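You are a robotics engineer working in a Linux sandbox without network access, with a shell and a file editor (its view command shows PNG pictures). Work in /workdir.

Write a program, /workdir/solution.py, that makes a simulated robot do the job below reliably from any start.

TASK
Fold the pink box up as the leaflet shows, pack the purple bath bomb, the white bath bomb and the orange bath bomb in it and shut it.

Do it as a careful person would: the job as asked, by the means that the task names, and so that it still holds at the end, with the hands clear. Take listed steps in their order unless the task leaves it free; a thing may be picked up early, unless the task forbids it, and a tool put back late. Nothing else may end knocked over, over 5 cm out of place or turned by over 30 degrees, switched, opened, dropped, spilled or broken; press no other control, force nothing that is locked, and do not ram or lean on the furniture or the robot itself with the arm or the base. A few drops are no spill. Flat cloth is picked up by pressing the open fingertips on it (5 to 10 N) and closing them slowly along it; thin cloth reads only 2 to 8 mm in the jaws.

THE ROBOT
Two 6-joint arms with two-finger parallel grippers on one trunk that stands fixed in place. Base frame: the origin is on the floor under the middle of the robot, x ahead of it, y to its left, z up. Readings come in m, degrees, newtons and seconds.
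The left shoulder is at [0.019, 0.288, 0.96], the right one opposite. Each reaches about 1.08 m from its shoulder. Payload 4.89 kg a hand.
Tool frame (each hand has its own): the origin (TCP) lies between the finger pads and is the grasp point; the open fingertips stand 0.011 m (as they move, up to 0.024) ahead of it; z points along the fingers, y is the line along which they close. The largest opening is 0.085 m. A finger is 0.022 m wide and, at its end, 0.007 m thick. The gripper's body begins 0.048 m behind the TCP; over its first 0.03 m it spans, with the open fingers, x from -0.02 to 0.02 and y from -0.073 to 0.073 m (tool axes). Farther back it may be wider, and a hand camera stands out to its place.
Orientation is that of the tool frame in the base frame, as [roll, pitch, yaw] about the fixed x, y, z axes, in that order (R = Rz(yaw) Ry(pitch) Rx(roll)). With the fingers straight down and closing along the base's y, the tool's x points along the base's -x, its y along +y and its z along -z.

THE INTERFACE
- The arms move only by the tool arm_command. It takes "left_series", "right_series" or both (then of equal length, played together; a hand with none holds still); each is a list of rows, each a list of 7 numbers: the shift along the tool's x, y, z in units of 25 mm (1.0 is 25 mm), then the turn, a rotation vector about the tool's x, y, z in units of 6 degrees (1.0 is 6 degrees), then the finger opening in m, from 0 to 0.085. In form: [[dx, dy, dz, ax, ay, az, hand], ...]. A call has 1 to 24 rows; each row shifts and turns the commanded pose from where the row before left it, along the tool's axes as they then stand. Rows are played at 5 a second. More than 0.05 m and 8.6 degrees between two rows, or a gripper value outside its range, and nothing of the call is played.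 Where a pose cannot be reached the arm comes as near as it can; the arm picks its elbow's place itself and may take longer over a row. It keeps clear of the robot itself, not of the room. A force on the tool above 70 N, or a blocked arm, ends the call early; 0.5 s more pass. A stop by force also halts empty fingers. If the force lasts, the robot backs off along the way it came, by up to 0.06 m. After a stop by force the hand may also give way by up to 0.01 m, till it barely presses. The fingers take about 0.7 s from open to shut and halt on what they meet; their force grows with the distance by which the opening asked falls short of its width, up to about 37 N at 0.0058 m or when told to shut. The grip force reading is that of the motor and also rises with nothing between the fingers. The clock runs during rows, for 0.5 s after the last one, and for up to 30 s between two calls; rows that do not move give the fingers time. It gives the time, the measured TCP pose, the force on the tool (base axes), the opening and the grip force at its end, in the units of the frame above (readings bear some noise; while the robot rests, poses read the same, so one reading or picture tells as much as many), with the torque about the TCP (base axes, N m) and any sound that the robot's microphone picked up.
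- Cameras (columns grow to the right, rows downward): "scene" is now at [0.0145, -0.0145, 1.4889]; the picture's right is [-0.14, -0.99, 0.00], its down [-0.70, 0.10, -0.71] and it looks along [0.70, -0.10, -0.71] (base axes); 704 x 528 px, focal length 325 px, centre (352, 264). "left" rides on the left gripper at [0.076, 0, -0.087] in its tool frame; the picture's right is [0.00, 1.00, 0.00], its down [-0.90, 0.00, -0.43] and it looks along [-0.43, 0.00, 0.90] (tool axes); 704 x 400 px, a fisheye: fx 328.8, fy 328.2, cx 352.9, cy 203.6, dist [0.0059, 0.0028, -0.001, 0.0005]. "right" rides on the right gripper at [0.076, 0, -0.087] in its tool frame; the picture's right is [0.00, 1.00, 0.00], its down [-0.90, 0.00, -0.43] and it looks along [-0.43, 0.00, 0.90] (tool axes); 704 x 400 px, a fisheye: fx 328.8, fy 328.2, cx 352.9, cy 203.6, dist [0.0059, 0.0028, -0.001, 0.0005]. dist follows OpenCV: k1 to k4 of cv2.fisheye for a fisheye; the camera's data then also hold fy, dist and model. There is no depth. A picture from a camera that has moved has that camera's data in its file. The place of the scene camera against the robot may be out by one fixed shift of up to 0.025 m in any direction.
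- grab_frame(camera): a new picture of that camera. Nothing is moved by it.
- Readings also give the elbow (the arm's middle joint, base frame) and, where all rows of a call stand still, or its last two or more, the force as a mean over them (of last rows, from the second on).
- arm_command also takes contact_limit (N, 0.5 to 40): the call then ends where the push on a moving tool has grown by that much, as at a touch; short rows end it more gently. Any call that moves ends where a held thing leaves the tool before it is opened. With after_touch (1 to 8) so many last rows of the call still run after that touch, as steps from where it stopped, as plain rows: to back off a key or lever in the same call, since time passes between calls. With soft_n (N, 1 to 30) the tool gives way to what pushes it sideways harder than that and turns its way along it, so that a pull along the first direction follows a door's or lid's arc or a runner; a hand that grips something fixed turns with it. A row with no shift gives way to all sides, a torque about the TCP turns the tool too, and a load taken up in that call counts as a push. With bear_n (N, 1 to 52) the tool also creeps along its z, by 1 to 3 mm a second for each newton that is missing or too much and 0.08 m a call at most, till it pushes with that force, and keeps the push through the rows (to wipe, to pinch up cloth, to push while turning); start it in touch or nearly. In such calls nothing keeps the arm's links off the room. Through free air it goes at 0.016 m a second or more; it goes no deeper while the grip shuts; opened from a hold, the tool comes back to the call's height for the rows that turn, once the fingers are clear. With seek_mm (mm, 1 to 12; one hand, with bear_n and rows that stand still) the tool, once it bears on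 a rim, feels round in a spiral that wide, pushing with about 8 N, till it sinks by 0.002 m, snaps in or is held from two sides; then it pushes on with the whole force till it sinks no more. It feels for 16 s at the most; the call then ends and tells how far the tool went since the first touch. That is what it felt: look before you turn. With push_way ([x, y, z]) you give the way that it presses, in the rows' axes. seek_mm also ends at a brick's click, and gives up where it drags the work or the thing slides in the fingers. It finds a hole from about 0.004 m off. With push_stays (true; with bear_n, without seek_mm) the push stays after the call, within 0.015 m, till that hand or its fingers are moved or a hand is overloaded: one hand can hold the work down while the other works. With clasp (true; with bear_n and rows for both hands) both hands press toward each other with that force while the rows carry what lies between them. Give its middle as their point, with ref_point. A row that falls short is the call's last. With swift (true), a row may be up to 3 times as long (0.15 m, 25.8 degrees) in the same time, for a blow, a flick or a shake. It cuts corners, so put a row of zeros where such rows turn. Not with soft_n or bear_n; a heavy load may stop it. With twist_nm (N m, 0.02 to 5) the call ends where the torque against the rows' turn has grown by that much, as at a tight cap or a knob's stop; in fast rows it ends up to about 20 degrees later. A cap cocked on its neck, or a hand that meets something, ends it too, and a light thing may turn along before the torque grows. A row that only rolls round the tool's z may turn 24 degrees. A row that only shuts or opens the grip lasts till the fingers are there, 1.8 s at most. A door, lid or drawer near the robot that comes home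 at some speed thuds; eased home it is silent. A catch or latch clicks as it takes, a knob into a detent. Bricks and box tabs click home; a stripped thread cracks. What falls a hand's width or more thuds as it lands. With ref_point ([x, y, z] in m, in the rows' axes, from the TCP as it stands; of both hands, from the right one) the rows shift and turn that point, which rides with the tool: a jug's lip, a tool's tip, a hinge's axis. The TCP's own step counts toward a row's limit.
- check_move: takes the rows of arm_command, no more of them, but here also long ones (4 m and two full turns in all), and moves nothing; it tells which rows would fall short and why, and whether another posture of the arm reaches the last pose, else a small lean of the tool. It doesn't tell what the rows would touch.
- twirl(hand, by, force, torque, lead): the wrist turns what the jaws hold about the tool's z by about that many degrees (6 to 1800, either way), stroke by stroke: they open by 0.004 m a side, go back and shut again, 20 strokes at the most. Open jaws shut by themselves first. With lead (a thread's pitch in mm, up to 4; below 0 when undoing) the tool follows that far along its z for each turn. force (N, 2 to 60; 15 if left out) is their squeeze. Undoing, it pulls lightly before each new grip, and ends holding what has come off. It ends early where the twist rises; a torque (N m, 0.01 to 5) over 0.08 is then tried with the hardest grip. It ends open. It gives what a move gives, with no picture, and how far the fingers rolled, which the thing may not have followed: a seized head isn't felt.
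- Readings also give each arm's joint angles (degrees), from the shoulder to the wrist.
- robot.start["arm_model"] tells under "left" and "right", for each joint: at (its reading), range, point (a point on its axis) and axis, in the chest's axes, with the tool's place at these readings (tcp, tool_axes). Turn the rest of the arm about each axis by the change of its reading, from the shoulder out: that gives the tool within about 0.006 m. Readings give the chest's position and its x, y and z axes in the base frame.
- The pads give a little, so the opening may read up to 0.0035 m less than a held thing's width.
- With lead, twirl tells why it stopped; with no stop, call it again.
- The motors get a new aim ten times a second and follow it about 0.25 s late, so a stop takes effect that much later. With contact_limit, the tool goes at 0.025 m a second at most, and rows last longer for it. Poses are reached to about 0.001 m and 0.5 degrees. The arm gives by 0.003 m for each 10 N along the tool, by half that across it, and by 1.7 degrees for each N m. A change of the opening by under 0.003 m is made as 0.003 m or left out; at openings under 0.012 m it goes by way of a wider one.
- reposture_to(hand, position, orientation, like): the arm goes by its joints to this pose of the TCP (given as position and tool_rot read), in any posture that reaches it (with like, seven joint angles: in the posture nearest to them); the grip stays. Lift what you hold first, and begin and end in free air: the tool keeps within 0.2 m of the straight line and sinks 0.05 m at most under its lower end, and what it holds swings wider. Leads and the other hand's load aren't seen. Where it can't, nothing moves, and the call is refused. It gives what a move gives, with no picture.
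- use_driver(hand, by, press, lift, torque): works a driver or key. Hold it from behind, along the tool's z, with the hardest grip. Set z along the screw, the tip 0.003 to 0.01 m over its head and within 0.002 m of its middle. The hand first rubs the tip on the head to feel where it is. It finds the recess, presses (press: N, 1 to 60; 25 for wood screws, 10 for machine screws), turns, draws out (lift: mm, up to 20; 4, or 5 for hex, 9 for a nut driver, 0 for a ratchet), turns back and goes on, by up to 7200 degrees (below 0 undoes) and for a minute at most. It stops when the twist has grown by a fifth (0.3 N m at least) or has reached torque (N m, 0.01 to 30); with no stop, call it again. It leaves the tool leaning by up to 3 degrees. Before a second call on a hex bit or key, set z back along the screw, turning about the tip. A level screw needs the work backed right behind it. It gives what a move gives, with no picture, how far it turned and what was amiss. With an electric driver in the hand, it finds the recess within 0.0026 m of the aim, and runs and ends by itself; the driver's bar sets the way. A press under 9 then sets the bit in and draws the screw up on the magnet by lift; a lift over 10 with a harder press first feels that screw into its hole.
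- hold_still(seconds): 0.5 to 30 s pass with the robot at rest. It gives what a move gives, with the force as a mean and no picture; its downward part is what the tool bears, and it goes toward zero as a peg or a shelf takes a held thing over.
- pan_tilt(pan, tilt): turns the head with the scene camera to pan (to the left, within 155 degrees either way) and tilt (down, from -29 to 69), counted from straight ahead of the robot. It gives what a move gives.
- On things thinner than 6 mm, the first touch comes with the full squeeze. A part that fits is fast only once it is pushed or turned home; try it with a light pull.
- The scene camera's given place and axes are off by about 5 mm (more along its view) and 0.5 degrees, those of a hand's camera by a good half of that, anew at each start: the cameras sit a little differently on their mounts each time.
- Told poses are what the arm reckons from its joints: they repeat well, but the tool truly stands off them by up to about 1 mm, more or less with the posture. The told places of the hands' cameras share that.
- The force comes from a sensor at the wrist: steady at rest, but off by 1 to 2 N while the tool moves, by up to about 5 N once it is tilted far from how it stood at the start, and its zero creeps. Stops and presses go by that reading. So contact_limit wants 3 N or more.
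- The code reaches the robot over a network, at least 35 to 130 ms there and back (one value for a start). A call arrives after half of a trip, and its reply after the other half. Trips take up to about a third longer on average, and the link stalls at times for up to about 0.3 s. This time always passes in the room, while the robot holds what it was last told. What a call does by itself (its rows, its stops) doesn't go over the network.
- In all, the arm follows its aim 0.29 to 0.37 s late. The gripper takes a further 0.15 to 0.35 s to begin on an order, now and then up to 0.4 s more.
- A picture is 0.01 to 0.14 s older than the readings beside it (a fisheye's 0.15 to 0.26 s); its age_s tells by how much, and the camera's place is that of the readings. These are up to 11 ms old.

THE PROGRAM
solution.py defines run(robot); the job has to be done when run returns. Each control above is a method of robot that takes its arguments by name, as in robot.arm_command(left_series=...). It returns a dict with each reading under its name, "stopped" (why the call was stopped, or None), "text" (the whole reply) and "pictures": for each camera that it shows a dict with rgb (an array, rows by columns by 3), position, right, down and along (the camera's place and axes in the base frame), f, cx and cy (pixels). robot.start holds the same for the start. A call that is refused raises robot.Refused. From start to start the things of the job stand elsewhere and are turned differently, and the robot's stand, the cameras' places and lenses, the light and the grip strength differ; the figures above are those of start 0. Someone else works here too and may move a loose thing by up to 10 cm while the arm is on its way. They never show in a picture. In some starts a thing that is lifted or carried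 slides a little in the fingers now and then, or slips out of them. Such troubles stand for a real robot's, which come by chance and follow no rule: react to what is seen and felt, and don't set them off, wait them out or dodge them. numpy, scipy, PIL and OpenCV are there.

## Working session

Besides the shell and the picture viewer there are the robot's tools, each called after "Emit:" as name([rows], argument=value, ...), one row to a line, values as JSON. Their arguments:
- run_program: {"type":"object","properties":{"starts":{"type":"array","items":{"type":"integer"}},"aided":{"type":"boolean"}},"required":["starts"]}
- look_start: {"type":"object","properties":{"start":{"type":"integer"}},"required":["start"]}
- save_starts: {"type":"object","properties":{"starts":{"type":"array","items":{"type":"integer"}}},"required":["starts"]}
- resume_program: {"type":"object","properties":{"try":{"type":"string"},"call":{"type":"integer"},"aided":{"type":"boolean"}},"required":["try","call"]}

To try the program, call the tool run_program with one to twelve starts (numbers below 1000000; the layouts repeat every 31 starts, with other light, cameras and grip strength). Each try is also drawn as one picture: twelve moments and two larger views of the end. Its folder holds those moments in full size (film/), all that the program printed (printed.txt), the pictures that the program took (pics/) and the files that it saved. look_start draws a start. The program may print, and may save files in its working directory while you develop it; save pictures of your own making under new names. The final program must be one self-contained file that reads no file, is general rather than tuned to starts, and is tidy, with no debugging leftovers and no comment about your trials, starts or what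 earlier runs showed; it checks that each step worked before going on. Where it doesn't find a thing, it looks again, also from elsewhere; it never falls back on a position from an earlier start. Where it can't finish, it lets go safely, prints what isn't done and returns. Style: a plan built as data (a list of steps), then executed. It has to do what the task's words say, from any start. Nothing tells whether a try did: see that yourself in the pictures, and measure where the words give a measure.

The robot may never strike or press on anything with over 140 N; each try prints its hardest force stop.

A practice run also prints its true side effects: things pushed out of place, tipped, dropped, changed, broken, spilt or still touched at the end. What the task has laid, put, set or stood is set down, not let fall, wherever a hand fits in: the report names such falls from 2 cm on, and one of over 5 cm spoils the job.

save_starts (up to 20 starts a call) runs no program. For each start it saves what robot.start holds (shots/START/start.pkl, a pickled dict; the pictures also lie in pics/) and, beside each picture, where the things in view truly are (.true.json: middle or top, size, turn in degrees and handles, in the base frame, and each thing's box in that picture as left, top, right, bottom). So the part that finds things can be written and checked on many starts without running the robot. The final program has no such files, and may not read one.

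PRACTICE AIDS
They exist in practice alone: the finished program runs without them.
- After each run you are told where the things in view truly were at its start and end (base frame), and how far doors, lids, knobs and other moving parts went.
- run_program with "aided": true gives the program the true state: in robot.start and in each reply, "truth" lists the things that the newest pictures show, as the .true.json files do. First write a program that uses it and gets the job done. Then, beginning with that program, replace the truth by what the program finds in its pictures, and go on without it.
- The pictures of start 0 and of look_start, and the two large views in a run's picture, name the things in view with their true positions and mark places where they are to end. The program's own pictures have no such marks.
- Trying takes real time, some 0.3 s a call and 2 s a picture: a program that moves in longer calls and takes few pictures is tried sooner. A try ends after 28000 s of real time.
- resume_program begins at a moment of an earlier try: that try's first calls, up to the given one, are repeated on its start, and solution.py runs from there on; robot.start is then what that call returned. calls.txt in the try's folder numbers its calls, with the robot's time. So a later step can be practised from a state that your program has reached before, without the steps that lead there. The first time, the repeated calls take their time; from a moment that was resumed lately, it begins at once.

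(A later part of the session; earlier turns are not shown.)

```bash
cd /workdir; cat src/f_job.py
```

```text
# ------------------------------------------------------------------------------------- the job

COLOURS = ("purple", "white", "orange")
CAMERA_SPREADS = {"scene": [0.015] * 3 + [0.5] * 3 + [0.01], **dict.fromkeys(HANDS, [0.003] * 3 + [0.3] * 3 + [0.01])}
LOCKED = {"front wall": 89.5, "wall top": 82.0, "inner wall": 97.0}
SPRUNG = [{"front wall": float(angle), "wall top": 30.0, "inner wall": 72.0} for angle in range(40, 80, 5)]
LID_IN = [{"back wall": 90.0, "lid": float(lid), "near wing": 88.0} for lid in range(57, 96, 3)]
LID_OUT = [{"back wall": float(wall), "lid": float(lid), "near wing": 54.0}
           for wall in range(0, 80, 8) for lid in range(8, 50, 8)]
FITS = 0.03                         # the misfit up to which a picture agrees with the model


class Job:
    def __init__(self, robot):
        self.robot, self.arms, self.stages = robot, Arms(robot), stages()
        self.state = dict.fromkeys([*PLACE, *PANELS, *(key for camera in CAMERA_SPREADS for key in mount(camera))], 0.0)
        self.rest_height = max(self.arms.tip(hand)[2] for hand in HANDS) + 0.04
        self.shapes = [{}]   # the sets of panel angles between which the next look has to decide
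        self.table, self.held, self.anchor, self.carrying = None, None, None, False
        self.bombs, self.packed, self.deeper = {}, [], dict.fromkeys(PANELS, 0.0)

    @property
    def box(self):
        return frame_of(self.state)

    def loose(self):
        return [colour for colour in self.bombs if colour not in self.packed]

    def adopt(self, state):
        """Takes over a new state of the box; what is packed goes along with it."""
        old, self.state = self.box, state
        for colour in self.packed:
            self.bombs[colour] = Bomb(*(self.box.point(old.local(points)) for points in self.bombs[colour][:2]), True)

    # ---- moving

    def move(self, hand, ways, step=0.04, **options):
        return self.arms.move(hand, [self.box.way(way) for way in ways], step, **options)

    def clear_height(self):
        """A height of the fingertips that clears the box as it now stands."""
        tops = [((RIMS[name][0] @ axes.T + origin)[:, 2]).max() for name, (axes, origin) in panel_poses(self.state).items()]
        return self.state["z"] + max(CLEAR, max(tops) + 0.025)

    def travel(self, hand, way):
        self.arms.travel({hand: self.box.way(way)}, self.clear_height())

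    def lower(self, hand, way):
        """Lowers a hand to this way, feeling over the last stretch for anything under it."""
        self.travel(hand, (way[0] + Z * 0.027, *way[1:]))
        if self.move(hand, [way], contact_limit=8):
            raise Trouble("something is under the fingers")

    def park(self, *hands):
        rests = {hand: (np.array([0.56, 0.36 * SIDE[hand], self.rest_height]), DOWN, 0.0) for hand in hands}
        away = {hand: way for hand, way in rests.items() if np.linalg.norm(self.arms.way(hand)[0] - way[0]) > 0.02}
        if away:
            self.arms.travel(away, self.clear_height())

    def press(self, ways, force):
        """Presses the shut fingertips of one or both hands down at these ways of the base frame."""
        arms = self.arms

        def raised(height):
            return {hand: (tip + Z * height, tool, gap) for hand, (tip, tool, gap) in ways.items()}

        arms.travel(raised(self.state["z"] + 0.07 - min(tip[2] for tip, _, _ in ways.values()) + 0.005), self.clear_height())
        if arms.play({hand: [way] for hand, way in raised(0.005).items()}, contact_limit=8):
            raise Trouble("something is under the fingers")
        idle = {hand: arms.force(hand) for hand in ways}
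        arms.play({hand: [way] for hand, way in raised(-force * GIVE).items()}, 0.005)
        eased = {}
        for hand in ways:
            tip, tool, gap = arms.way(hand)
            felt = arms.force(hand) - idle[hand]
            eased[hand] = [(tip + np.clip((felt - force * Z) * (0.0003, 0.0003, GIVE), -0.006, 0.006), tool, gap)]
        arms.play(eased, 0.005)
        if any((arms.force(hand) - idle[hand])[2] < 0.5 * force for hand in ways):
            raise Trouble("the fingers found nothing to press on")

    def release(self):
        """Takes the holding hand off the box."""
        if self.held:
            hand, self.held = self.held.hand, None
            self.arms.shift(hand, Z * 0.03, 0.015)

    def hold(self, hold):
        """Has one hand hold the box down, and makes sure that it does so at the right spot."""
        if self.held is hold and np.linalg.norm(self.box.point(hold.way[0]) - self.arms.tip(hold.hand)) < 0.012:
            return
        if self.held:
            self.park(OTHER[self.held.hand])
        self.release()
        self.park(OTHER[hold.hand])
        before = self.box
        self.press({hold.hand: self.box.way(hold.way)}, hold.force)
        self.held = hold
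        self.look()
        if before.distance(self.box) > 0.012:
            raise Trouble("the box has moved")

    def follow_holder(self):
        """Moves the box's place along with the fingers that hold it."""
        old, self.anchor = self.anchor, self.arms.tip(self.held.hand)
        self.adopt({**self.state, **dict(zip("xy", self.box.origin + self.anchor - old))})

    def withdraw(self):
        """Sets down what is carried and takes both hands clear, the working hand first."""
        if self.carrying:
            self.set_down()
        hands = (OTHER[self.held.hand], self.held.hand) if self.held else HANDS
        self.held = None
        for hand in hands:
            self.park(hand)

    # ---- looking

    def picture(self, camera):
        reply = self.robot.grab_frame(camera=camera)
        spheres = np.vstack([arm_spheres(self.robot.start["arm_model"][hand], self.arms.last, hand) for hand in HANDS])
        return Picture(camera, reply["pictures"][camera], np.array([self.state[key] for key in mount(camera)]), spheres)

    def view(self, hand, target, azimuth, distance, gap=0.0):
        way = gaze(hand, target, azimuth, distance, gap)
        self.arms.play({hand: self.arms.route(hand, way, self.clear_height()) + [way] * 2}, 0.045)
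        self.arms.sync(hand)
        return self.picture(hand)

    def without_bombs(self, picture):
        hidden = [(*bomb.middle + Z * 0.011, 0.042) for bomb in self.bombs.values()]
        return picture.without(hidden + ([(*self.arms.tip("right"), 0.045)] if self.carrying else []))

    def rough_state(self, picture, loose):
        """The box in the best of the shapes that it may have, near its known place or, if `loose`, farther off."""
        state = best_shape(picture, self.state, self.shapes)
        if loose:
            state = best_shape(picture, fit([picture], state, dict(x=0.1, y=0.1, yaw=15), (8,) * 10), self.shapes)
        return best_shape(picture, fit([picture], state, dict(x=0.01, y=0.01, yaw=2), (4, 4, 4)), self.shapes)

    def see_box(self, picture, loose=False):
        """Fits the box to a picture. Tells whether it fits."""
        picture = self.without_bombs(picture)
        state = self.rough_state(picture, loose)
        spreads = {name: 10 if name in self.shapes[0] else 2 for name in PANELS if abs(state[name]) > 5}
        state = fit([picture], state, dict(spreads, x=0.01, y=0.01, yaw=2), (2, 2, 1, 1))
        if misfit(picture, state) > FITS:
            return False
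        self.adopt(state)
        self.shapes, self.anchor = [{}], self.held and self.arms.tip(self.held.hand)
        return True

    def look(self, hand="right", y=0.02):
        """Measures where the box stands and what shape it has, with the hand that does not hold it."""
        if self.held:
            hand, y = OTHER[self.held.hand], self.held.view
        distance = max(0.29, self.clear_height() - self.state["z"] + 0.115)
        for turn, farther in ((0, 0.0), (0, 0.02), (-30 * SIDE[hand], 0.04)):
            picture = self.view(hand, self.box.point((0, y, 0.01)), self.box.yaw + turn, distance + farther)
            if self.see_box(picture) or self.see_box(picture, loose=True):
                self.see_bombs(picture, self.loose())
                return picture
        raise Trouble("the box does not look as it should")

    def overview(self):
        """With the hands parked, finds the box and the loose bath bombs again in the head's picture."""
        picture = self.picture("scene")
        bare = self.without_bombs(picture)
        if misfit(bare, self.state) > FITS / 3:
            states = [self.state, self.rough_state(bare, False), self.rough_state(bare, True)]
            self.adopt(min(states, key=lambda state: misfit(bare, state)))
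        for colour in COLOURS:
            bomb = see_bomb(picture, colour, self.box.origin, 0.65, self.table.holds)
            if bomb and colour not in self.packed:
                self.bombs[colour] = bomb

    def recover(self):
        """After a trouble: takes the hands clear and finds everything anew."""
        self.withdraw()
        if self.table:
            self.overview()
            self.look("left", 0.05)

    def feel_height(self):
        """Measures the height of the table by a touch of the left hand on the blank."""
        point = self.box.point((0, 0.04, CARD))
        tip, tool, gap = resting(point, reaching("left", point))
        self.arms.travel({"left": (tip + Z * 0.03, tool, gap)}, self.clear_height())
        if not self.arms.shift("left", Z * -0.06, contact_limit=5):
            raise Trouble("the fingers did not meet the blank")
        self.arms.shift("left", Z * -0.003)
        self.state["z"] += self.arms.tip("left")[2] - tip[2]

    def survey(self):
        """Finds the blank, measures the cameras against it, then finds the table and the bath bombs."""
        self.park(*HANDS)
        pan, tilt = self.robot.start["head pan, tilt"]
        for aside, down in ((25, 0), (-25, 0), (0, 15), (0, -15), (0, 0)):
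            found = find_blank(self.picture("scene"), self.state)
            if found:
                break
            self.arms.last = self.robot.pan_tilt(pan=pan + aside, tilt=min(tilt + down, 69))
        else:
            raise Trouble("no flat pink blank is in sight")
        self.state, pictures = found, []
        for hand, spots in (("left", (0.1, 0.22, 0.0)), ("right", (0.0, -0.12, -0.04))):
            for y, turn, distance in zip(spots, (0, 75, -75), (0.36, 0.27, 0.3)):
                target = self.box.point((0, y, 0))
                pictures.append(self.view(hand, target, bearing(target - SHOULDER[hand]) + turn * SIDE[hand], distance))
                if len(pictures) == 1:
                    self.state = fit(pictures, self.state, dict(x=0.1, y=0.1, z=0.03, yaw=15), (8,) * 6 + (4, 4, 2))
            if hand == "left":
                self.feel_height()
            self.park(hand)
        pictures.append(self.picture("scene"))
        spreads = dict(x=0.02, y=0.02, yaw=3)
        for camera, spread in CAMERA_SPREADS.items():
            spreads.update(zip(mount(camera), spread))
        told = {key: value if key in PLACE else 0.0 for key, value in self.state.items()}
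        state = fit(pictures, self.state, spreads, (8, 4, 4, 2, 2, 1, 1, 1), told)
        if max(misfit(picture, state) for picture in pictures) > FITS / 3:
            raise Trouble("the pictures of the blank do not agree")
        self.state = state
        pictures[-1].offset = np.array([state[key] for key in mount("scene")])
        self.table = Table(pictures[-1], self.box)
        self.overview()

    # ---- placing the box

    def place(self, name):
        """Sees to it that the box stands where the hands reach all that this stage needs."""
        works = list(self.stages.values())[list(self.stages).index(name):]

        def spare(place):
            return margins(works[0], self.table, place.origin[None], place.yaw)[0]

        def depth(colour, place):
            return crowding(works[0], self.state, place.origin[None], place.yaw, self.bombs[colour].middle[None]).max()

        def suits(least):
            return spare(self.box) > least and all(depth(colour, self.box) < 0.012 for colour in self.loose())

        if suits(0.0 if self.held else 0.008):
            return
        goal = best_place(works, self.table, self.box, self.state, [self.bombs[colour] for colour in self.loose()])
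        for colour in self.loose():
            if depth(colour, goal) > 0.012:
                self.withdraw()
                self.set_aside(colour, goal)
        lead = 1.0   # the blank slips under the fingers, so they have to go farther than it
        for _ in range(6):
            start = self.box
            if goal.distance(start) < 0.012 or suits(0.015):
                return
            self.withdraw()
            if self.state["front wall"] > 84:
                self.drag(goal)
            else:
                self.slide(start.toward(goal, lead))
                lead = min(1.5, lead * start.distance(goal) / max(start.distance(self.box), 0.001))
            self.park("right")
            self.look("left", 0.08)
        raise Trouble("the box does not slide along")

    def drag(self, goal):
        """Takes the box by its near side and draws it along the table to its goal."""
        start, grip = self.box, wall_grip(0.036, 0.0)
        self.lower("right", wall_grip(0.036, 0.028))
        self.move("right", [grip] * 6)
        count = int(start.distance(goal) / 0.015) + 2
        self.arms.move("right", [start.toward(goal, share).way(grip) for share in np.linspace(0, 1, count + 1)[1:]])
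        self.adopt({**self.state, **dict(zip(PLACE, (*goal.origin, goal.yaw)))})
        self.move("right", [wall_grip(0.036, 0.028)] * 5 + [wall_grip(CLEAR, 0.028)], 0.015)

    def slide(self, goal):
        """Slides the blank to its goal under the fingertips of both hands."""
        front = (-0.02, -0.112, CARD) if self.state["front wall"] < 10 else (0.02, 0, CARD)
        start, ways = self.box, {}
        for hand, point in (("left", (-0.01, 0.19, CARD)), ("right", front)):
            ways[hand] = resting(start.point(point), reaching(hand, start.point(point)))
        self.press(ways, 10)
        count = int(start.distance(goal) / 0.025) + 2
        for hand in HANDS:
            tip, tool, gap = self.arms.way(hand)
            way = start.local(tip), start.axes.T @ tool, gap
            ways[hand] = [start.toward(goal, share).way(way) for share in np.linspace(0, 1, count + 1)[1:]]
        self.arms.play(ways)
        self.adopt({**self.state, **dict(zip(PLACE, (*goal.origin, goal.yaw)))})
        self.arms.play({hand: [(series[-1][0] + Z * 0.02, *series[-1][1:])] for hand, series in ways.items()}, 0.01)

    # ---- folding

    def meet_edge(self, crease):
        """Pushes a fingertip on the free edge of a flat panel. Gives the radius and the depth that it is sent to."""
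        hand, beside, out = crease.hand, crease.length + 0.006, self.box.axes @ crease.out
        self.lower(hand, crease.at(beside, 0.004))
        idle, depth = self.arms.force(hand), 0.0012
< truncated lines 298-302 >
...length, -depth), crease.at(radius, -depth - rise)], 0.003)
            felt = (self.arms.force(hand) - idle) @ out
            if felt < 0.45 * crease.push:   # it has slid over the card
                depth += 0.0015
            elif (self.arms.tip(hand) - self.box.point(crease.at(crease.length, 0)[0])) @ out > 0.0005:
                depth -= 0.0012             # it has met the edge of the table
            else:
                break
            self.move(hand, [crease.at(beside, 0.002)], 0.006)
        else:
            raise Retry("the finger does not find the edge of the card")
        for _ in range(2):
            if felt < crease.push - 2:
                radius -= (crease.push - felt) * 0.00055
                self.move(hand, [crease.at(radius, -depth - rise)], 0.003)
                felt = (self.arms.force(hand) - idle) @ out
        return radius, depth + rise

    def prise(self, crease):
        """Carries the free edge of a flat panel up by friction and backs off. Tells whether it came."""
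        self.move(crease.hand, crease.prise(*self.meet_edge(crease)))
        loaded = self.arms.force(crease.hand)
        self.move(crease.hand, crease.back_off()[:1], 0.02)
        self.follow_holder()
        return np.linalg.norm(loaded - self.arms.force(crease.hand)) > 4

    def fold(self, name, stage_name, peak, least):
        """Bends a panel over to `peak`, from where it has to spring back no farther than to `least`."""
        crease, peak = CREASES[name], min(peak + self.deeper[name], 175)
        self.place(stage_name)
        self.hold(crease.hold)
        self.shapes = swing(name, 125)
        if self.state[name] > 20:
            self.travel(crease.hand, crease.at(crease.length + 0.008, CLEAR))
        elif self.prise(crease):
            self.move(crease.hand, crease.back_off()[1:], 0.02)
        else:
            self.look()
            raise Retry(f"the {name} slipped off the finger")
        self.move(crease.hand, crease.bend(peak))
        if peak > 125:
            self.arms.wait(10)
        self.move(crease.hand, crease.unbend(peak), 0.02)
        self.state[name] = least + 4.0
        self.state.update({ear: -14.0 for ear in EARS if PANELS[ear].parent == name})
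        self.look()
        if self.state[name] < least:
            self.deeper[name] += (least + 1 - self.state[name]) / 0.6 if self.state[name] > 20 else 0
            raise Retry(f"the {name} stands at only {self.state[name]:.0f} degrees")

    def fold_ear(self, name):
        self.place("tray")
        self.hold(HOLD_FLOOR if "back" in name else HOLD_INNER_WALL)
        self.shapes = [{name: -14.0}, *swing(name, 110)]
        sweep, squeeze, leave = ear_stroke(name, 0.02 - self.deeper[name])
        self.lower("left", sweep[0])
        if self.move("left", sweep[1:8], 0.005, contact_limit=14):
            raise Trouble(f"the {name} is stuck")
        self.move("left", sweep[8:], 0.008)
        self.move("left", squeeze + leave, 0.015)
        self.state[name] = 85.0
        self.look()
        if self.state[name] < 76:
            self.deeper[name] = min(self.deeper[name] + 0.003 * (self.state[name] > 50), 0.009)
            raise Retry(f"the {name} stands at only {self.state[name]:.0f} degrees")

    def prise_open(self, name, stage_name, rest):
        """Leaves a panel standing off the table at about `rest`, so that a finger fits under it."""
        self.place(stage_name)
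        self.hold(CREASES[name].hold)
        self.shapes = swing(name, 60)
        if self.state[name] < 0.6 * rest and self.prise(CREASES[name]):
            self.state[name], self.shapes = rest, [{}]
        self.look()
        if self.state[name] < 0.6 * rest:
            raise Retry(f"the {name} did not come up")

    def lock_front(self):
        """Raises the front wall and rolls the inner wall over the ears till its tabs click into the floor."""
        self.place("tray")
        self.hold(HOLD_TRAY)
        if self.state["front wall"] < 20 and self.state["inner wall"] < 13:
            self.prise_open("inner wall", "tray", 22.0)
        if self.state["front wall"] < 84:
            under, over = front_stroke_again() if self.state["front wall"] > 20 else front_stroke()
            self.shapes = [LOCKED, *SPRUNG, {name: self.state[name] for name in LOCKED}]
            self.travel("right", under[0])
            self.move("right", under[1:], 0.012)
            self.move("right", over, 0.008)
            self.move("right", [front_jaws(-0.07, 0.028), front_jaws(-0.079, 0.026)], 0.003)
            self.arms.sounds = ""
            for deeper in (0.0, 0.003, 0.006):
                if self.arms.sounds.count("click") < 2:
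                    self.move("right", front_press(deeper), 0.003)
            self.move("right", [front_jaws(-0.072, 0.028), front_jaws(-0.05, 0.04)], 0.008)
            self.state.update(LOCKED, **{name: 89.0 for name in PANELS if "side" in name or "front ear" in name})
            self.look()
        if self.state["front wall"] < 84:
            raise Retry("the front wall did not lock")

    def tuck_lid(self):
        """Raises the back wall and the lid and leads the wings into the box."""
        if self.state["back wall"] + self.state["lid"] < 5.5:
            self.prise_open("lid", "lid", 9.0)
        under, up, tuck, enter, free = lid_stroke()
        self.travel("left", under[0])
        self.state.update({"back wall": 40.0, "lid": 25.0})   # where they spring to if the stroke is cut short
        self.shapes = LID_IN + LID_OUT
        self.move("left", under[1:])
        self.move("left", up + tuck, 0.015)
        self.move("left", enter, 0.008)
        self.move("left", free, 0.01)
        self.state.update(LID_IN[5])

    def shut(self):
        """Tucks the lid in, unless its wings are in the box already, and presses it home."""
        if self.state["back wall"] < 80:
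            self.place("lid")
            self.hold(HOLD_WALL)
        if self.state["back wall"] < 80:
            self.tuck_lid()
        else:
            self.travel("left", on_lid(90, self.state["lid"] - 8, 0.135, 0))
        if self.held:
            self.release()
            self.arms.shift("right", self.box.axes @ (0, -0.12, 0.03), 0.02)
        self.move("left", [on_lid(90, lid, 0.135, 0) for lid in (82, 88, 92, 94)], 0.005)
        self.arms.wait(10)
        self.move("left", [on_lid(90, 85, 0.135, 0)], 0.005)
        self.state["lid"], self.shapes = 90.0, LID_IN + LID_OUT
        self.park("right")
        self.look("left", -0.05)
        if self.state["lid"] < 86:
            raise Retry("the lid does not stay shut")

    # ---- packing

    def find(self, colour):
        """Looks at a bath bomb from close above, and for it from farther off if it is not there."""
        for attempt in range(5):
            if colour in self.bombs:
                near = self.bombs[colour].middle
                out = bearing(near - SHOULDER["right"])
                picture = self.view("right", near, out + 40 * (attempt // 2) * (-1) ** attempt, 0.23)
                if colour in self.see_bombs(picture, {colour, *self.loose()}):
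                    if self.bombs[colour].whole and np.linalg.norm(self.bombs[colour].middle - near) < 0.04:
                        return self.bombs[colour]
                    continue
            self.park(*HANDS)
            self.overview()
            if colour not in self.bombs:
                picture = self.view("right", self.box.point((0.05, -0.15 - 0.08 * attempt, 0)), self.box.yaw, 0.4)
                bomb = see_bomb(picture, colour, self.box.origin, 0.65, self.table.holds)
                self.bombs.update({colour: bomb} if bomb else {})
        raise Trouble(f"the {colour} bath bomb is not to be found")

    def see_bombs(self, picture, colours):
        """Takes over those of these bath bombs that a hand's picture shows near where they were, and names them."""
        seen = []
        for colour in colours:
            known = self.bombs[colour]
            near = np.array([*known.middle[:2], self.state["z"] + CARD * in_tray(self.box, known.middle)])
            steep = unit(picture.pose()[0] - near)[2] > 0.6
            if steep and picture.sample(picture.open_view, known.outline[None]).min() > 0.5:
                bomb = see_bomb(picture, colour, near, 0.14, self.table.holds)
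                if bomb and (bomb.whole or np.linalg.norm(bomb.middle - near) > 0.04):
                    self.bombs[colour] = bomb
                    seen.append(colour)
        return seen

    def relief(self, but, margin):
        return Relief(self.state, [bomb for colour, bomb in self.bombs.items() if colour != but], margin)

    def grip_for(self, colour, leans, most_slant):
        for margin in (0.005, 0.002):
            grip = choose_grip(self.bombs[colour], self.table, self.relief(colour, margin), leans, most_slant)
            if grip:
                return grip
        return None

    def pick(self, colour, grip):
        arms, way = self.arms, grip_way(grip, grip.width + JAW_PLAY)
        arms.travel({"right": (way[0] + Z * 0.03, *way[1:])}, self.clear_height() - 0.015)
        if arms.move("right", [way], contact_limit=5):
            raise Trouble(f"the fingers met something over the {colour} bath bomb")
        arms.move("right", [grip_way(grip, 0.0)] * 5)
        self.carrying = arms.gap("right") > 0.6 * grip.width
        if not self.carrying:
            raise Trouble(f"the fingers missed the {colour} bath bomb")

    def carry(self, colour, grip, goal):
        """Takes the gripped bath bomb to a spot over its goal, clear of all that lies between."""
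        tip, tool, gap = grip_way(goal, 0.0)
        path = np.linspace(self.arms.tip("right"), tip, 100)
        low = self.state["z"] + BOMB_HEIGHT + CARD
        heights = np.maximum(self.relief(colour, 0.06).at(path), low)
        legs = [(np.argmax(heights > low) - 1, low)] if heights[:20].max() <= low < heights.max() else []
        for end, height in legs + [(-1, heights.max())]:
            point = np.array([*path[end, :2], height + 0.014 + tip[2] - goal.middle[2]])
            self.arms.move("right", self.arms.route("right", (point, tool, gap), point[2]), 0.025)
            if self.arms.gap("right") < 0.6 * grip.width:
                raise Trouble(f"the {colour} bath bomb slipped out")

    def set_down(self):
        """Lowers what the right hand holds till it stands, lets go of it and lifts the hand."""
        arms, self.carrying = self.arms, False
        width = arms.gap("right")
        if width > 0.012:
            arms.shift("right", Z * (self.state["z"] - arms.way("right")[0][2] - 0.006), contact_limit=4)
            place, tool, _ = arms.aim["right"]
            gap = min(width + 0.009, OPEN)
            arms.move("right", [(place + tool[:, 2] * finger_reach(gap), tool, gap)] * 4)
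        arms.shift("right", Z * 0.03, 0.015)

    def set_aside(self, colour, box_goal):
        """Moves a bath bomb to a free spot within easy reach, out of the way of the box."""
        self.park("left")
        bomb = self.find(colour)
        grip = self.grip_for(colour, (0, 15, -15, 28, -30, -38, -45), 35)
        if not grip:
            raise Trouble(f"the fingers have no room round the {colour} bath bomb")
        spots = level_grid(self.box.origin, 0.6, 0.02).reshape(-1, 3)
        spots = spots[(self.table.inside(spots) > 0.07) & (self.table.room(spots) > 0.14)]
        spots = spots[wrist_state("right", spots, DOWN, 0.05)[0] > 0.05]
        for place in (self.box, box_goal):
            spots = spots[place.local(spots)[:, 1] < outline_points(self.state)[:, 1].min() - 0.11]
        others = [other.middle for name, other in self.bombs.items() if name != colour]
        spots = sorted(spots, key=lambda spot: np.linalg.norm(spot - bomb.middle)
                       + sum(10 * max(0.11 - np.linalg.norm(spot - other), 0) for other in others))
        turn = grip.azimuth - bearing(bomb.middle - SHOULDER["right"])
        goals = (grip._replace(middle=spot, azimuth=bearing(spot - SHOULDER["right"]) + turn) for spot in spots)
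        goal = choose_goal(bomb, grip, goals, self.table, self.relief(colour, 0.006))
        if not goal:
            raise Trouble(f"there is no free spot for the {colour} bath bomb")
        self.pick(colour, grip)
        self.carry(colour, grip, goal)
        self.bombs[colour] = carried(bomb, grip, goal)
        self.set_down()

    def slot(self, colour, grip, spot, turn):
        """The goal nearest to this spot and turn in the box at which the gripped bath bomb fits."""
        bomb, box = self.bombs[colour], self.box
        points = sorted(level_grid(Z * CARD, 0.06, 0.003).reshape(-1, 3), key=lambda p: np.linalg.norm(p[:2] - spot))
        for margin, beside in ((0.005, True), (0.003, True), (0.004, False)):
            relief = self.relief(colour, margin) if beside else Relief(self.state, [], margin)
            goals = (grip._replace(middle=box.point(point), azimuth=box.yaw + azimuth)
                     for azimuth in (turn, 90 - turn) for point in points)
            goal = choose_goal(bomb, grip, (goal for goal in goals if in_tray(box, carried(bomb, grip, goal).outline)),
                               self.table, relief)
            if goal:
                return goal
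        raise Trouble(f"the {colour} bath bomb finds no room in the box")

    def pack(self, colour, spot, turn):
        self.place("pack")
        if self.held:
            self.withdraw()
        self.park("left")
        bomb = self.find(colour)
        if not in_tray(self.box, bomb.outline, 0.005):
            grip = self.grip_for(colour, (0,), 20)
            if not grip:
                self.set_aside(colour, self.box)
                bomb = self.find(colour)
                grip = self.grip_for(colour, (0,), 35)
            if not grip:
                raise Trouble(f"the fingers have no room round the {colour} bath bomb")
            goal = self.slot(colour, grip, spot, turn)
            self.pick(colour, grip)
            for _ in range(3):
                self.carry(colour, grip, goal)
                before, picture = self.box, self.picture("right")
                if not (self.see_box(picture) or self.see_box(picture, loose=True)):
                    self.look()
                elif before.distance(self.box) < 0.004:
                    break
                goal = goal._replace(middle=self.box.point(before.local(goal.middle)),
                                     azimuth=goal.azimuth + self.box.yaw - before.yaw)
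            else:
                raise Trouble("the box does not stay in its place")
            self.bombs[colour] = carried(bomb, grip, goal)
            self.set_down()
            self.see_bombs(self.look(), self.packed)
            if not in_tray(self.box, self.bombs[colour].outline, 0.005):
                raise Retry(f"the {colour} bath bomb does not lie in the box")
        self.packed.append(colour)
```

```bash
cd /workdir; cat src/a_core.py src/b_box.py src/g_plan.py
```

```text
"""Fold the pink box, pack the three bath bombs in it and shut it.

Lengths are metres and angles degrees. The box frame has its origin on the table under the middle
of the box's floor, y toward the lid and x toward the far side. A "way" is a tuple
(middle of the fingertips, orientation of the tool, opening of the fingers).
"""
import re
from collections import namedtuple
from copy import copy

import cv2
import numpy as np
from scipy import ndimage
from scipy.spatial.transform import Rotation

X, Y, Z = np.eye(3)
HANDS = ("left", "right")
SIDE = {"left": 1, "right": -1}
OTHER = {"left": "right", "right": "left"}


class Trouble(Exception):
    """A step met something that it did not expect."""


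class Retry(Trouble):
    """A step ran through, but its check shows that it has to be done again."""


def sind(angle):
    return np.sin(np.radians(angle))


def cosd(angle):
    return np.cos(np.radians(angle))


def unit(vector):
    return vector / np.linalg.norm(vector, axis=-1, keepdims=True)


def rot(axis, angle):
    return Rotation.from_rotvec(np.asarray(axis, float) * np.radians(angle)).as_matrix()


def heading(angle):
    return np.array([cosd(angle), sind(angle), 0.0])


def bearing(vector):
    return float(np.degrees(np.arctan2(vector[1], vector[0])))


def wrap(angle, period=360.0):
    return (angle + period / 2) % period - period / 2


class Frame:
    """A place on the table: an origin and a turn about the vertical."""

    def __init__(self, x, y, z, yaw):
        self.origin, self.yaw, self.axes = np.array([x, y, z], float), float(yaw), rot(Z, yaw)

    def point(self, local):
        return self.origin + np.asarray(local, float) @ self.axes.T

    def local(self, point):
        return (np.asarray(point, float) - self.origin) @ self.axes

    def way(self, way):
        return self.point(way[0]), self.axes @ way[1], way[2]

    def toward(self, other, share):
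        origin = self.origin + share * (other.origin - self.origin)
        return Frame(*origin, self.yaw + share * wrap(other.yaw - self.yaw))

    def distance(self, other):
        """About how far the corners of the box lie apart in the two places."""
        turn = np.radians(abs(wrap(other.yaw - self.yaw)))
        return float(np.linalg.norm(other.origin - self.origin) + 0.12 * turn)


# ------------------------------------------------------------------------------------ the arms

OPEN = 0.085
FINGER_HALF_WIDTH, FINGER_END = 0.011, 0.007
GIVE = 0.00045                      # how far an arm gives for each newton
SHOULDER = {hand: np.array([0.06, 0.42 * SIDE[hand], 0.96]) for hand in HANDS}
ARM_LENGTH, ARM_OFFSET, WRIST_LINK, TOOL_LENGTH = 0.817, 0.134, 0.1, 0.242
DOWN = np.diag([-1.0, 1.0, -1.0])   # fingers down, closing along y, camera toward the robot
ACROSS = {hand: rot(Z, -90 * SIDE[hand]) @ DOWN for hand in HANDS}   # closing along x


def finger_reach(gap):
    """How far the fingertips stand ahead of the TCP."""
    return np.sqrt(0.0575 ** 2 - (0.037 - (OPEN - gap) / 2) ** 2) - 0.033


def tip_corners(tool):
    """The corners of the shut fingertips, from their middle."""
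    return np.array([[i * FINGER_HALF_WIDTH, j * FINGER_END, 0] for i in (-1, 1) for j in (-1, 1)]) @ tool.T


def wrist_state(hand, tip, tool, gap):
    """The reach that the arm has to spare at these ways, and the angle of its last joint."""
    along = tool[..., 2]
    wrist = tip - along * (finger_reach(np.asarray(gap)) + TOOL_LENGTH)[..., None] - SHOULDER[hand]
    span = np.maximum(np.hypot(wrist[..., 0], wrist[..., 1]), ARM_OFFSET)
    swing = np.arctan2(wrist[..., 1], wrist[..., 0]) + SIDE[hand] * np.arcsin(ARM_OFFSET / span)
    out = np.stack([np.cos(swing), np.sin(swing), 0 * swing], -1)
    link = unit(-along[..., 2:] * out + (along * out).sum(-1, keepdims=True) * Z)
    stretch = np.hypot(np.sqrt(span ** 2 - ARM_OFFSET ** 2) - WRIST_LINK * (link * out).sum(-1),
                       wrist[..., 2] - WRIST_LINK * link[..., 2])
    roll = np.arctan2((link * tool[..., 1]).sum(-1), -(link * tool[..., 0]).sum(-1))
    return ARM_LENGTH - stretch, np.degrees(roll)


class Arms:
    """Moves the hands along ways given in the base frame."""

    def __init__(self, robot):
        self.robot, self.last, self.sounds = robot, robot.start, ""
        self.aim = {hand: (*self.tcp(hand), min(OPEN, self.gap(hand))) for hand in HANDS}

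    def tcp(self, hand):
        turn = Rotation.from_euler("xyz", self.last[hand + "_tool_rot"], degrees=True)
        return np.array(self.last[hand + "_position"]), turn.as_matrix()

    def gap(self, hand):
        return float(self.last[hand + "_finger_gap"])

    def force(self, hand):
        return np.array(self.last[hand + "_contact_force"])

    def tip(self, hand):
        place, tool = self.tcp(hand)
        return place + tool[:, 2] * finger_reach(np.clip(self.gap(hand), 0, OPEN))

    def way(self, hand):
        """The way that the hand was last sent to."""
        place, tool, gap = self.aim[hand]
        return place + tool[:, 2] * finger_reach(gap), tool, gap

    def sync(self, hand):
        self.aim[hand] = (*self.tcp(hand), self.aim[hand][2])

    def rows(self, hand, ways, step):
        """The rows that lead along these ways, each with the way that it reaches."""
        place, tool, _ = self.aim[hand]
        rows = []
        for tip, goal_tool, gap in ways:
            goal = tip - goal_tool[:, 2] * finger_reach(gap)
            turn = Rotation.from_matrix(tool.T @ goal_tool).as_rotvec(degrees=True)
            count = max(1, int(np.ceil(max(np.linalg.norm(goal - place) / step, np.linalg.norm(turn) / 8))))
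            part = Rotation.from_rotvec(turn / count, degrees=True).as_matrix()
            for point in np.linspace(place, goal, count + 1)[1:]:
                row = [float(value) for value in (*tool.T @ (point - place) / 0.025, *turn / count / 6, gap)]
                place, tool = point, tool @ part
                rows.append((row, (place + tool[:, 2] * finger_reach(gap), tool, gap)))
            place, tool = goal, goal_tool
            self.aim[hand] = (place, tool, gap)
        return rows

    def play(self, ways, step=0.04, **options):
        """Plays the ways of one or both hands. Tells whether a touch ended the move."""
        rows = {hand: self.rows(hand, ways[hand], step) for hand in ways}
        count = max(len(series) for series in rows.values())
        for series in rows.values():
            series += [([0.0] * 6 + series[-1][0][6:], series[-1][1])] * (count - len(series))
        for first in range(0, count, 24):
            call = {hand + "_series": [row for row, _ in rows[hand][first:first + 24]] for hand in rows}
            self.last = self.robot.arm_command(**call, **options)
            text, stopped = self.last["text"], self.last["stopped"]
            self.sounds += "".join(line for line in text.splitlines() if line.startswith("heard"))
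            if stopped or "out of reach" in text:
                row = re.search(r"row (\d+)", text)
                done = min(first + (int(row[1]) if row else 1), count)
                rest = {hand: [way for _, way in rows[hand][min(done, count - 1):]] for hand in rows}
                holds = {hand: [self.way(hand)] for hand in HANDS if hand not in rows}
                for hand in rows:
                    self.aim[hand] = (*self.tcp(hand), rows[hand][done - 1][0][6])
                for hand in HANDS if stopped else ():   # a stop ends the push of both hands
                    self.sync(hand)
                if stopped and "left the tool" in stopped:   # a finger that was pushed aside came free
                    if holds:
                        self.play(holds, 0.01)
                    return self.play(rest, step, **options)
                if stopped and "contact_limit" in options and "changed by" in stopped:
                    return True
                raise Trouble(stopped or "a pose is out of reach")
        return False

    def move(self, hand, ways, step=0.04, **options):
        return self.play({hand: ways}, step, **options)

    def shift(self, hand, by, step=0.04, **options):
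        tip, tool, gap = self.way(hand)
        return self.move(hand, [(tip + by, tool, gap)], step, **options)

    def route(self, hand, way, height):
        """Ways that lead to `way` over `height`, with the last joint kept off its ends."""
        tip, tool, gap = self.way(hand)
        start, end = (point + Z * max(0.0, height - point[2]) for point in (tip, way[0]))
        ways = [(start, tool, gap)] if start[2] > tip[2] + 0.005 else []
        if abs(wrist_state(hand, start, tool, gap)[1] - wrist_state(hand, end, *way[1:])[1]) > 140:
            middle = (start + end) / 2
            out = (middle - SHOULDER[hand]) * (X + Y)
            middle = middle - unit(out) * max(0.0, np.linalg.norm(out) - 0.8)
            ways.append((middle, rot(Z, bearing(out)) @ DOWN, way[2]))
        return ways + [(end, *way[1:]), way]

    def travel(self, ways, height):
        """Takes one or both hands through free air to these ways."""
        self.play({hand: self.route(hand, way, height) for hand, way in ways.items()}, 0.045)
        for hand in ways:
            self.sync(hand)

    def wait(self, seconds):
        self.last = self.robot.hold_still(seconds=seconds)


# ------------------------------------------------------------------------------------- the box

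CARD = 0.0028
WALL_TOP = 0.057
Panel = namedtuple("Panel", "parent hinge out length outline")


def mirrored(half):
    """An outline from its half with x > 0."""
    return half + [(-x, y) for x, y in reversed(half)]


def cut_panels():
    """The panels of the blank as it lies flat. Each outline begins and ends at its hinge."""
    shapes = {
        "floor": (None, (0, 0), Y, 0, mirrored([(0.0815, -0.0865), (0.0815, 0.0866)])),
        "front wall": ("floor", (0, -0.0865), -Y, 0.0509, mirrored([(0.0825, -0.0865), (0.0825, -0.1374)])),
        "wall top": ("front wall", (0, -0.1374), -Y, 0.0069, mirrored([(0.0825, -0.1374), (0.079, -0.1443)])),
        "inner wall": ("wall top", (0, -0.1443), -Y, 0.0472, mirrored(
            [(0.079, -0.1443), (0.075, -0.1915), (0.061, -0.1915), (0.061, -0.1945), (0.029, -0.1945),
             (0.029, -0.1915)])),
        "back wall": ("floor", (0, 0.0866), Y, 0.0511, mirrored([(0.0815, 0.0866), (0.0815, 0.1377)])),
        "lid": ("back wall", (0, 0.1377), Y, 0.1631, mirrored([(0.077, 0.1377), (0.077, 0.3008)])),
        "flap": ("lid", (0, 0.3008), Y, 0.042, mirrored([(0.0715, 0.3008), (0.061, 0.343)])),
    }
    wing = [(0.0068, 0), (0.008, 0.007), (0.011, 0.0135), (0.015, 0.0185), (0.024, 0.0265), (0.038, 0.0355),
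            (0.052, 0.0418), (0.138, 0.0418), (0.1555, 0)]
    ear = [(0.084, 0.083), (0.084, 0.1415), (0.121, 0.1415), (0.1305, 0.121), (0.1305, 0.083)]
    side = [(0.0815, -0.0835), (0.1327, -0.0835), (0.1327, 0.0835), (0.0815, 0.0835)]
    for where, sx in (("near", -1), ("far", 1)):
        shapes[f"{where} side"] = ("floor", (sx * 0.0815, 0), sx * X, 0.0512, [(sx * x, y) for x, y in side])
        shapes[f"{where} wing"] = ("lid", (sx * 0.077, 0), sx * X, 0.042,
                                   [(sx * (0.077 + depth), 0.1377 + along) for along, depth in wing])
        for end, sy in (("back", 1), ("front", -1)):
            shapes[f"{where} {end} ear"] = (f"{where} side", (0, sy * 0.083), sy * Y, 0.058,
                                            [(sx * x, sy * y) for x, y in ear])
    return {name: Panel(parent, np.array([*hinge, 0.0]), out, length, np.array(outline))
            for name, (parent, hinge, out, length, outline) in shapes.items()}


PANELS = cut_panels()


def panel_poses(angles):
    """For each panel, the turn and the shift that take it from the flat blank to its folded place."""
    poses = {"floor": (np.eye(3), np.zeros(3))}
    for name, panel in PANELS.items():
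        if panel.parent:
            turn, pivot = rot(np.cross(panel.out, Z), angles[name]), panel.hinge + Z * CARD / 2
            axes, origin = poses[panel.parent]
            poses[name] = (axes @ turn, origin + axes @ (pivot - turn @ pivot))
    return poses


# ------------------------------------------------------------------------------------ the plan

Step = namedtuple("Step", "title action arguments")
PLAN = [
    Step("find the blank and the bath bombs", Job.survey, ()),
    Step("fold up the near side", Job.fold, ("near side", "tray", 157, 81)),
    Step("fold up the far side", Job.fold, ("far side", "tray", 157, 81)),
    *(Step(f"fold in the {name}", Job.fold_ear, (name,)) for name in EARS),
    Step("prise up the inner wall", Job.prise_open, ("inner wall", "tray", 22.0)),
    Step("roll the front wall over and lock it", Job.lock_front, ()),
    Step("crease the near wing", Job.fold, ("near wing", "wings", 95, 38)),
    Step("fold up the far wing", Job.fold, ("far wing", "wings", 160, 86)),
    Step("fold up the flap", Job.fold, ("flap", "wings", 168, 96)),
    Step("pack the purple bath bomb", Job.pack, ("purple", (0.045, -0.02), 0)),
    Step("pack the white bath bomb", Job.pack, ("white", (0.0, 0.056), 90)),
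    Step("pack the orange bath bomb", Job.pack, ("orange", (-0.045, -0.02), 0)),
    Step("prise up the lid", Job.prise_open, ("lid", "lid", 9.0)),
    Step("shut the lid", Job.shut, ()),
]


def carry_out(job, step, robot):
    """Tries a step a few times. Gives None if it worked, else what last went wrong."""
    trouble = None
    for _ in range(5):
        try:
            if trouble and not isinstance(trouble, Retry):
                job.recover()
            step.action(job, *step.arguments)
            return None
        except (Trouble, robot.Refused) as error:
            trouble = error
    return trouble


def run(robot):
    job = Job(robot)
    for index, step in enumerate(PLAN):
        trouble = carry_out(job, step, robot)
        if trouble:
            print(f"Stopped: {trouble}. Not done: {', '.join(rest.title for rest in PLAN[index:])}.")
            break
    else:
        print("The box is folded, packed and shut.")
    try:
        job.withdraw()
    except (Trouble, robot.Refused) as error:
        print(f"The hands could not be taken fully clear: {error}.")
```

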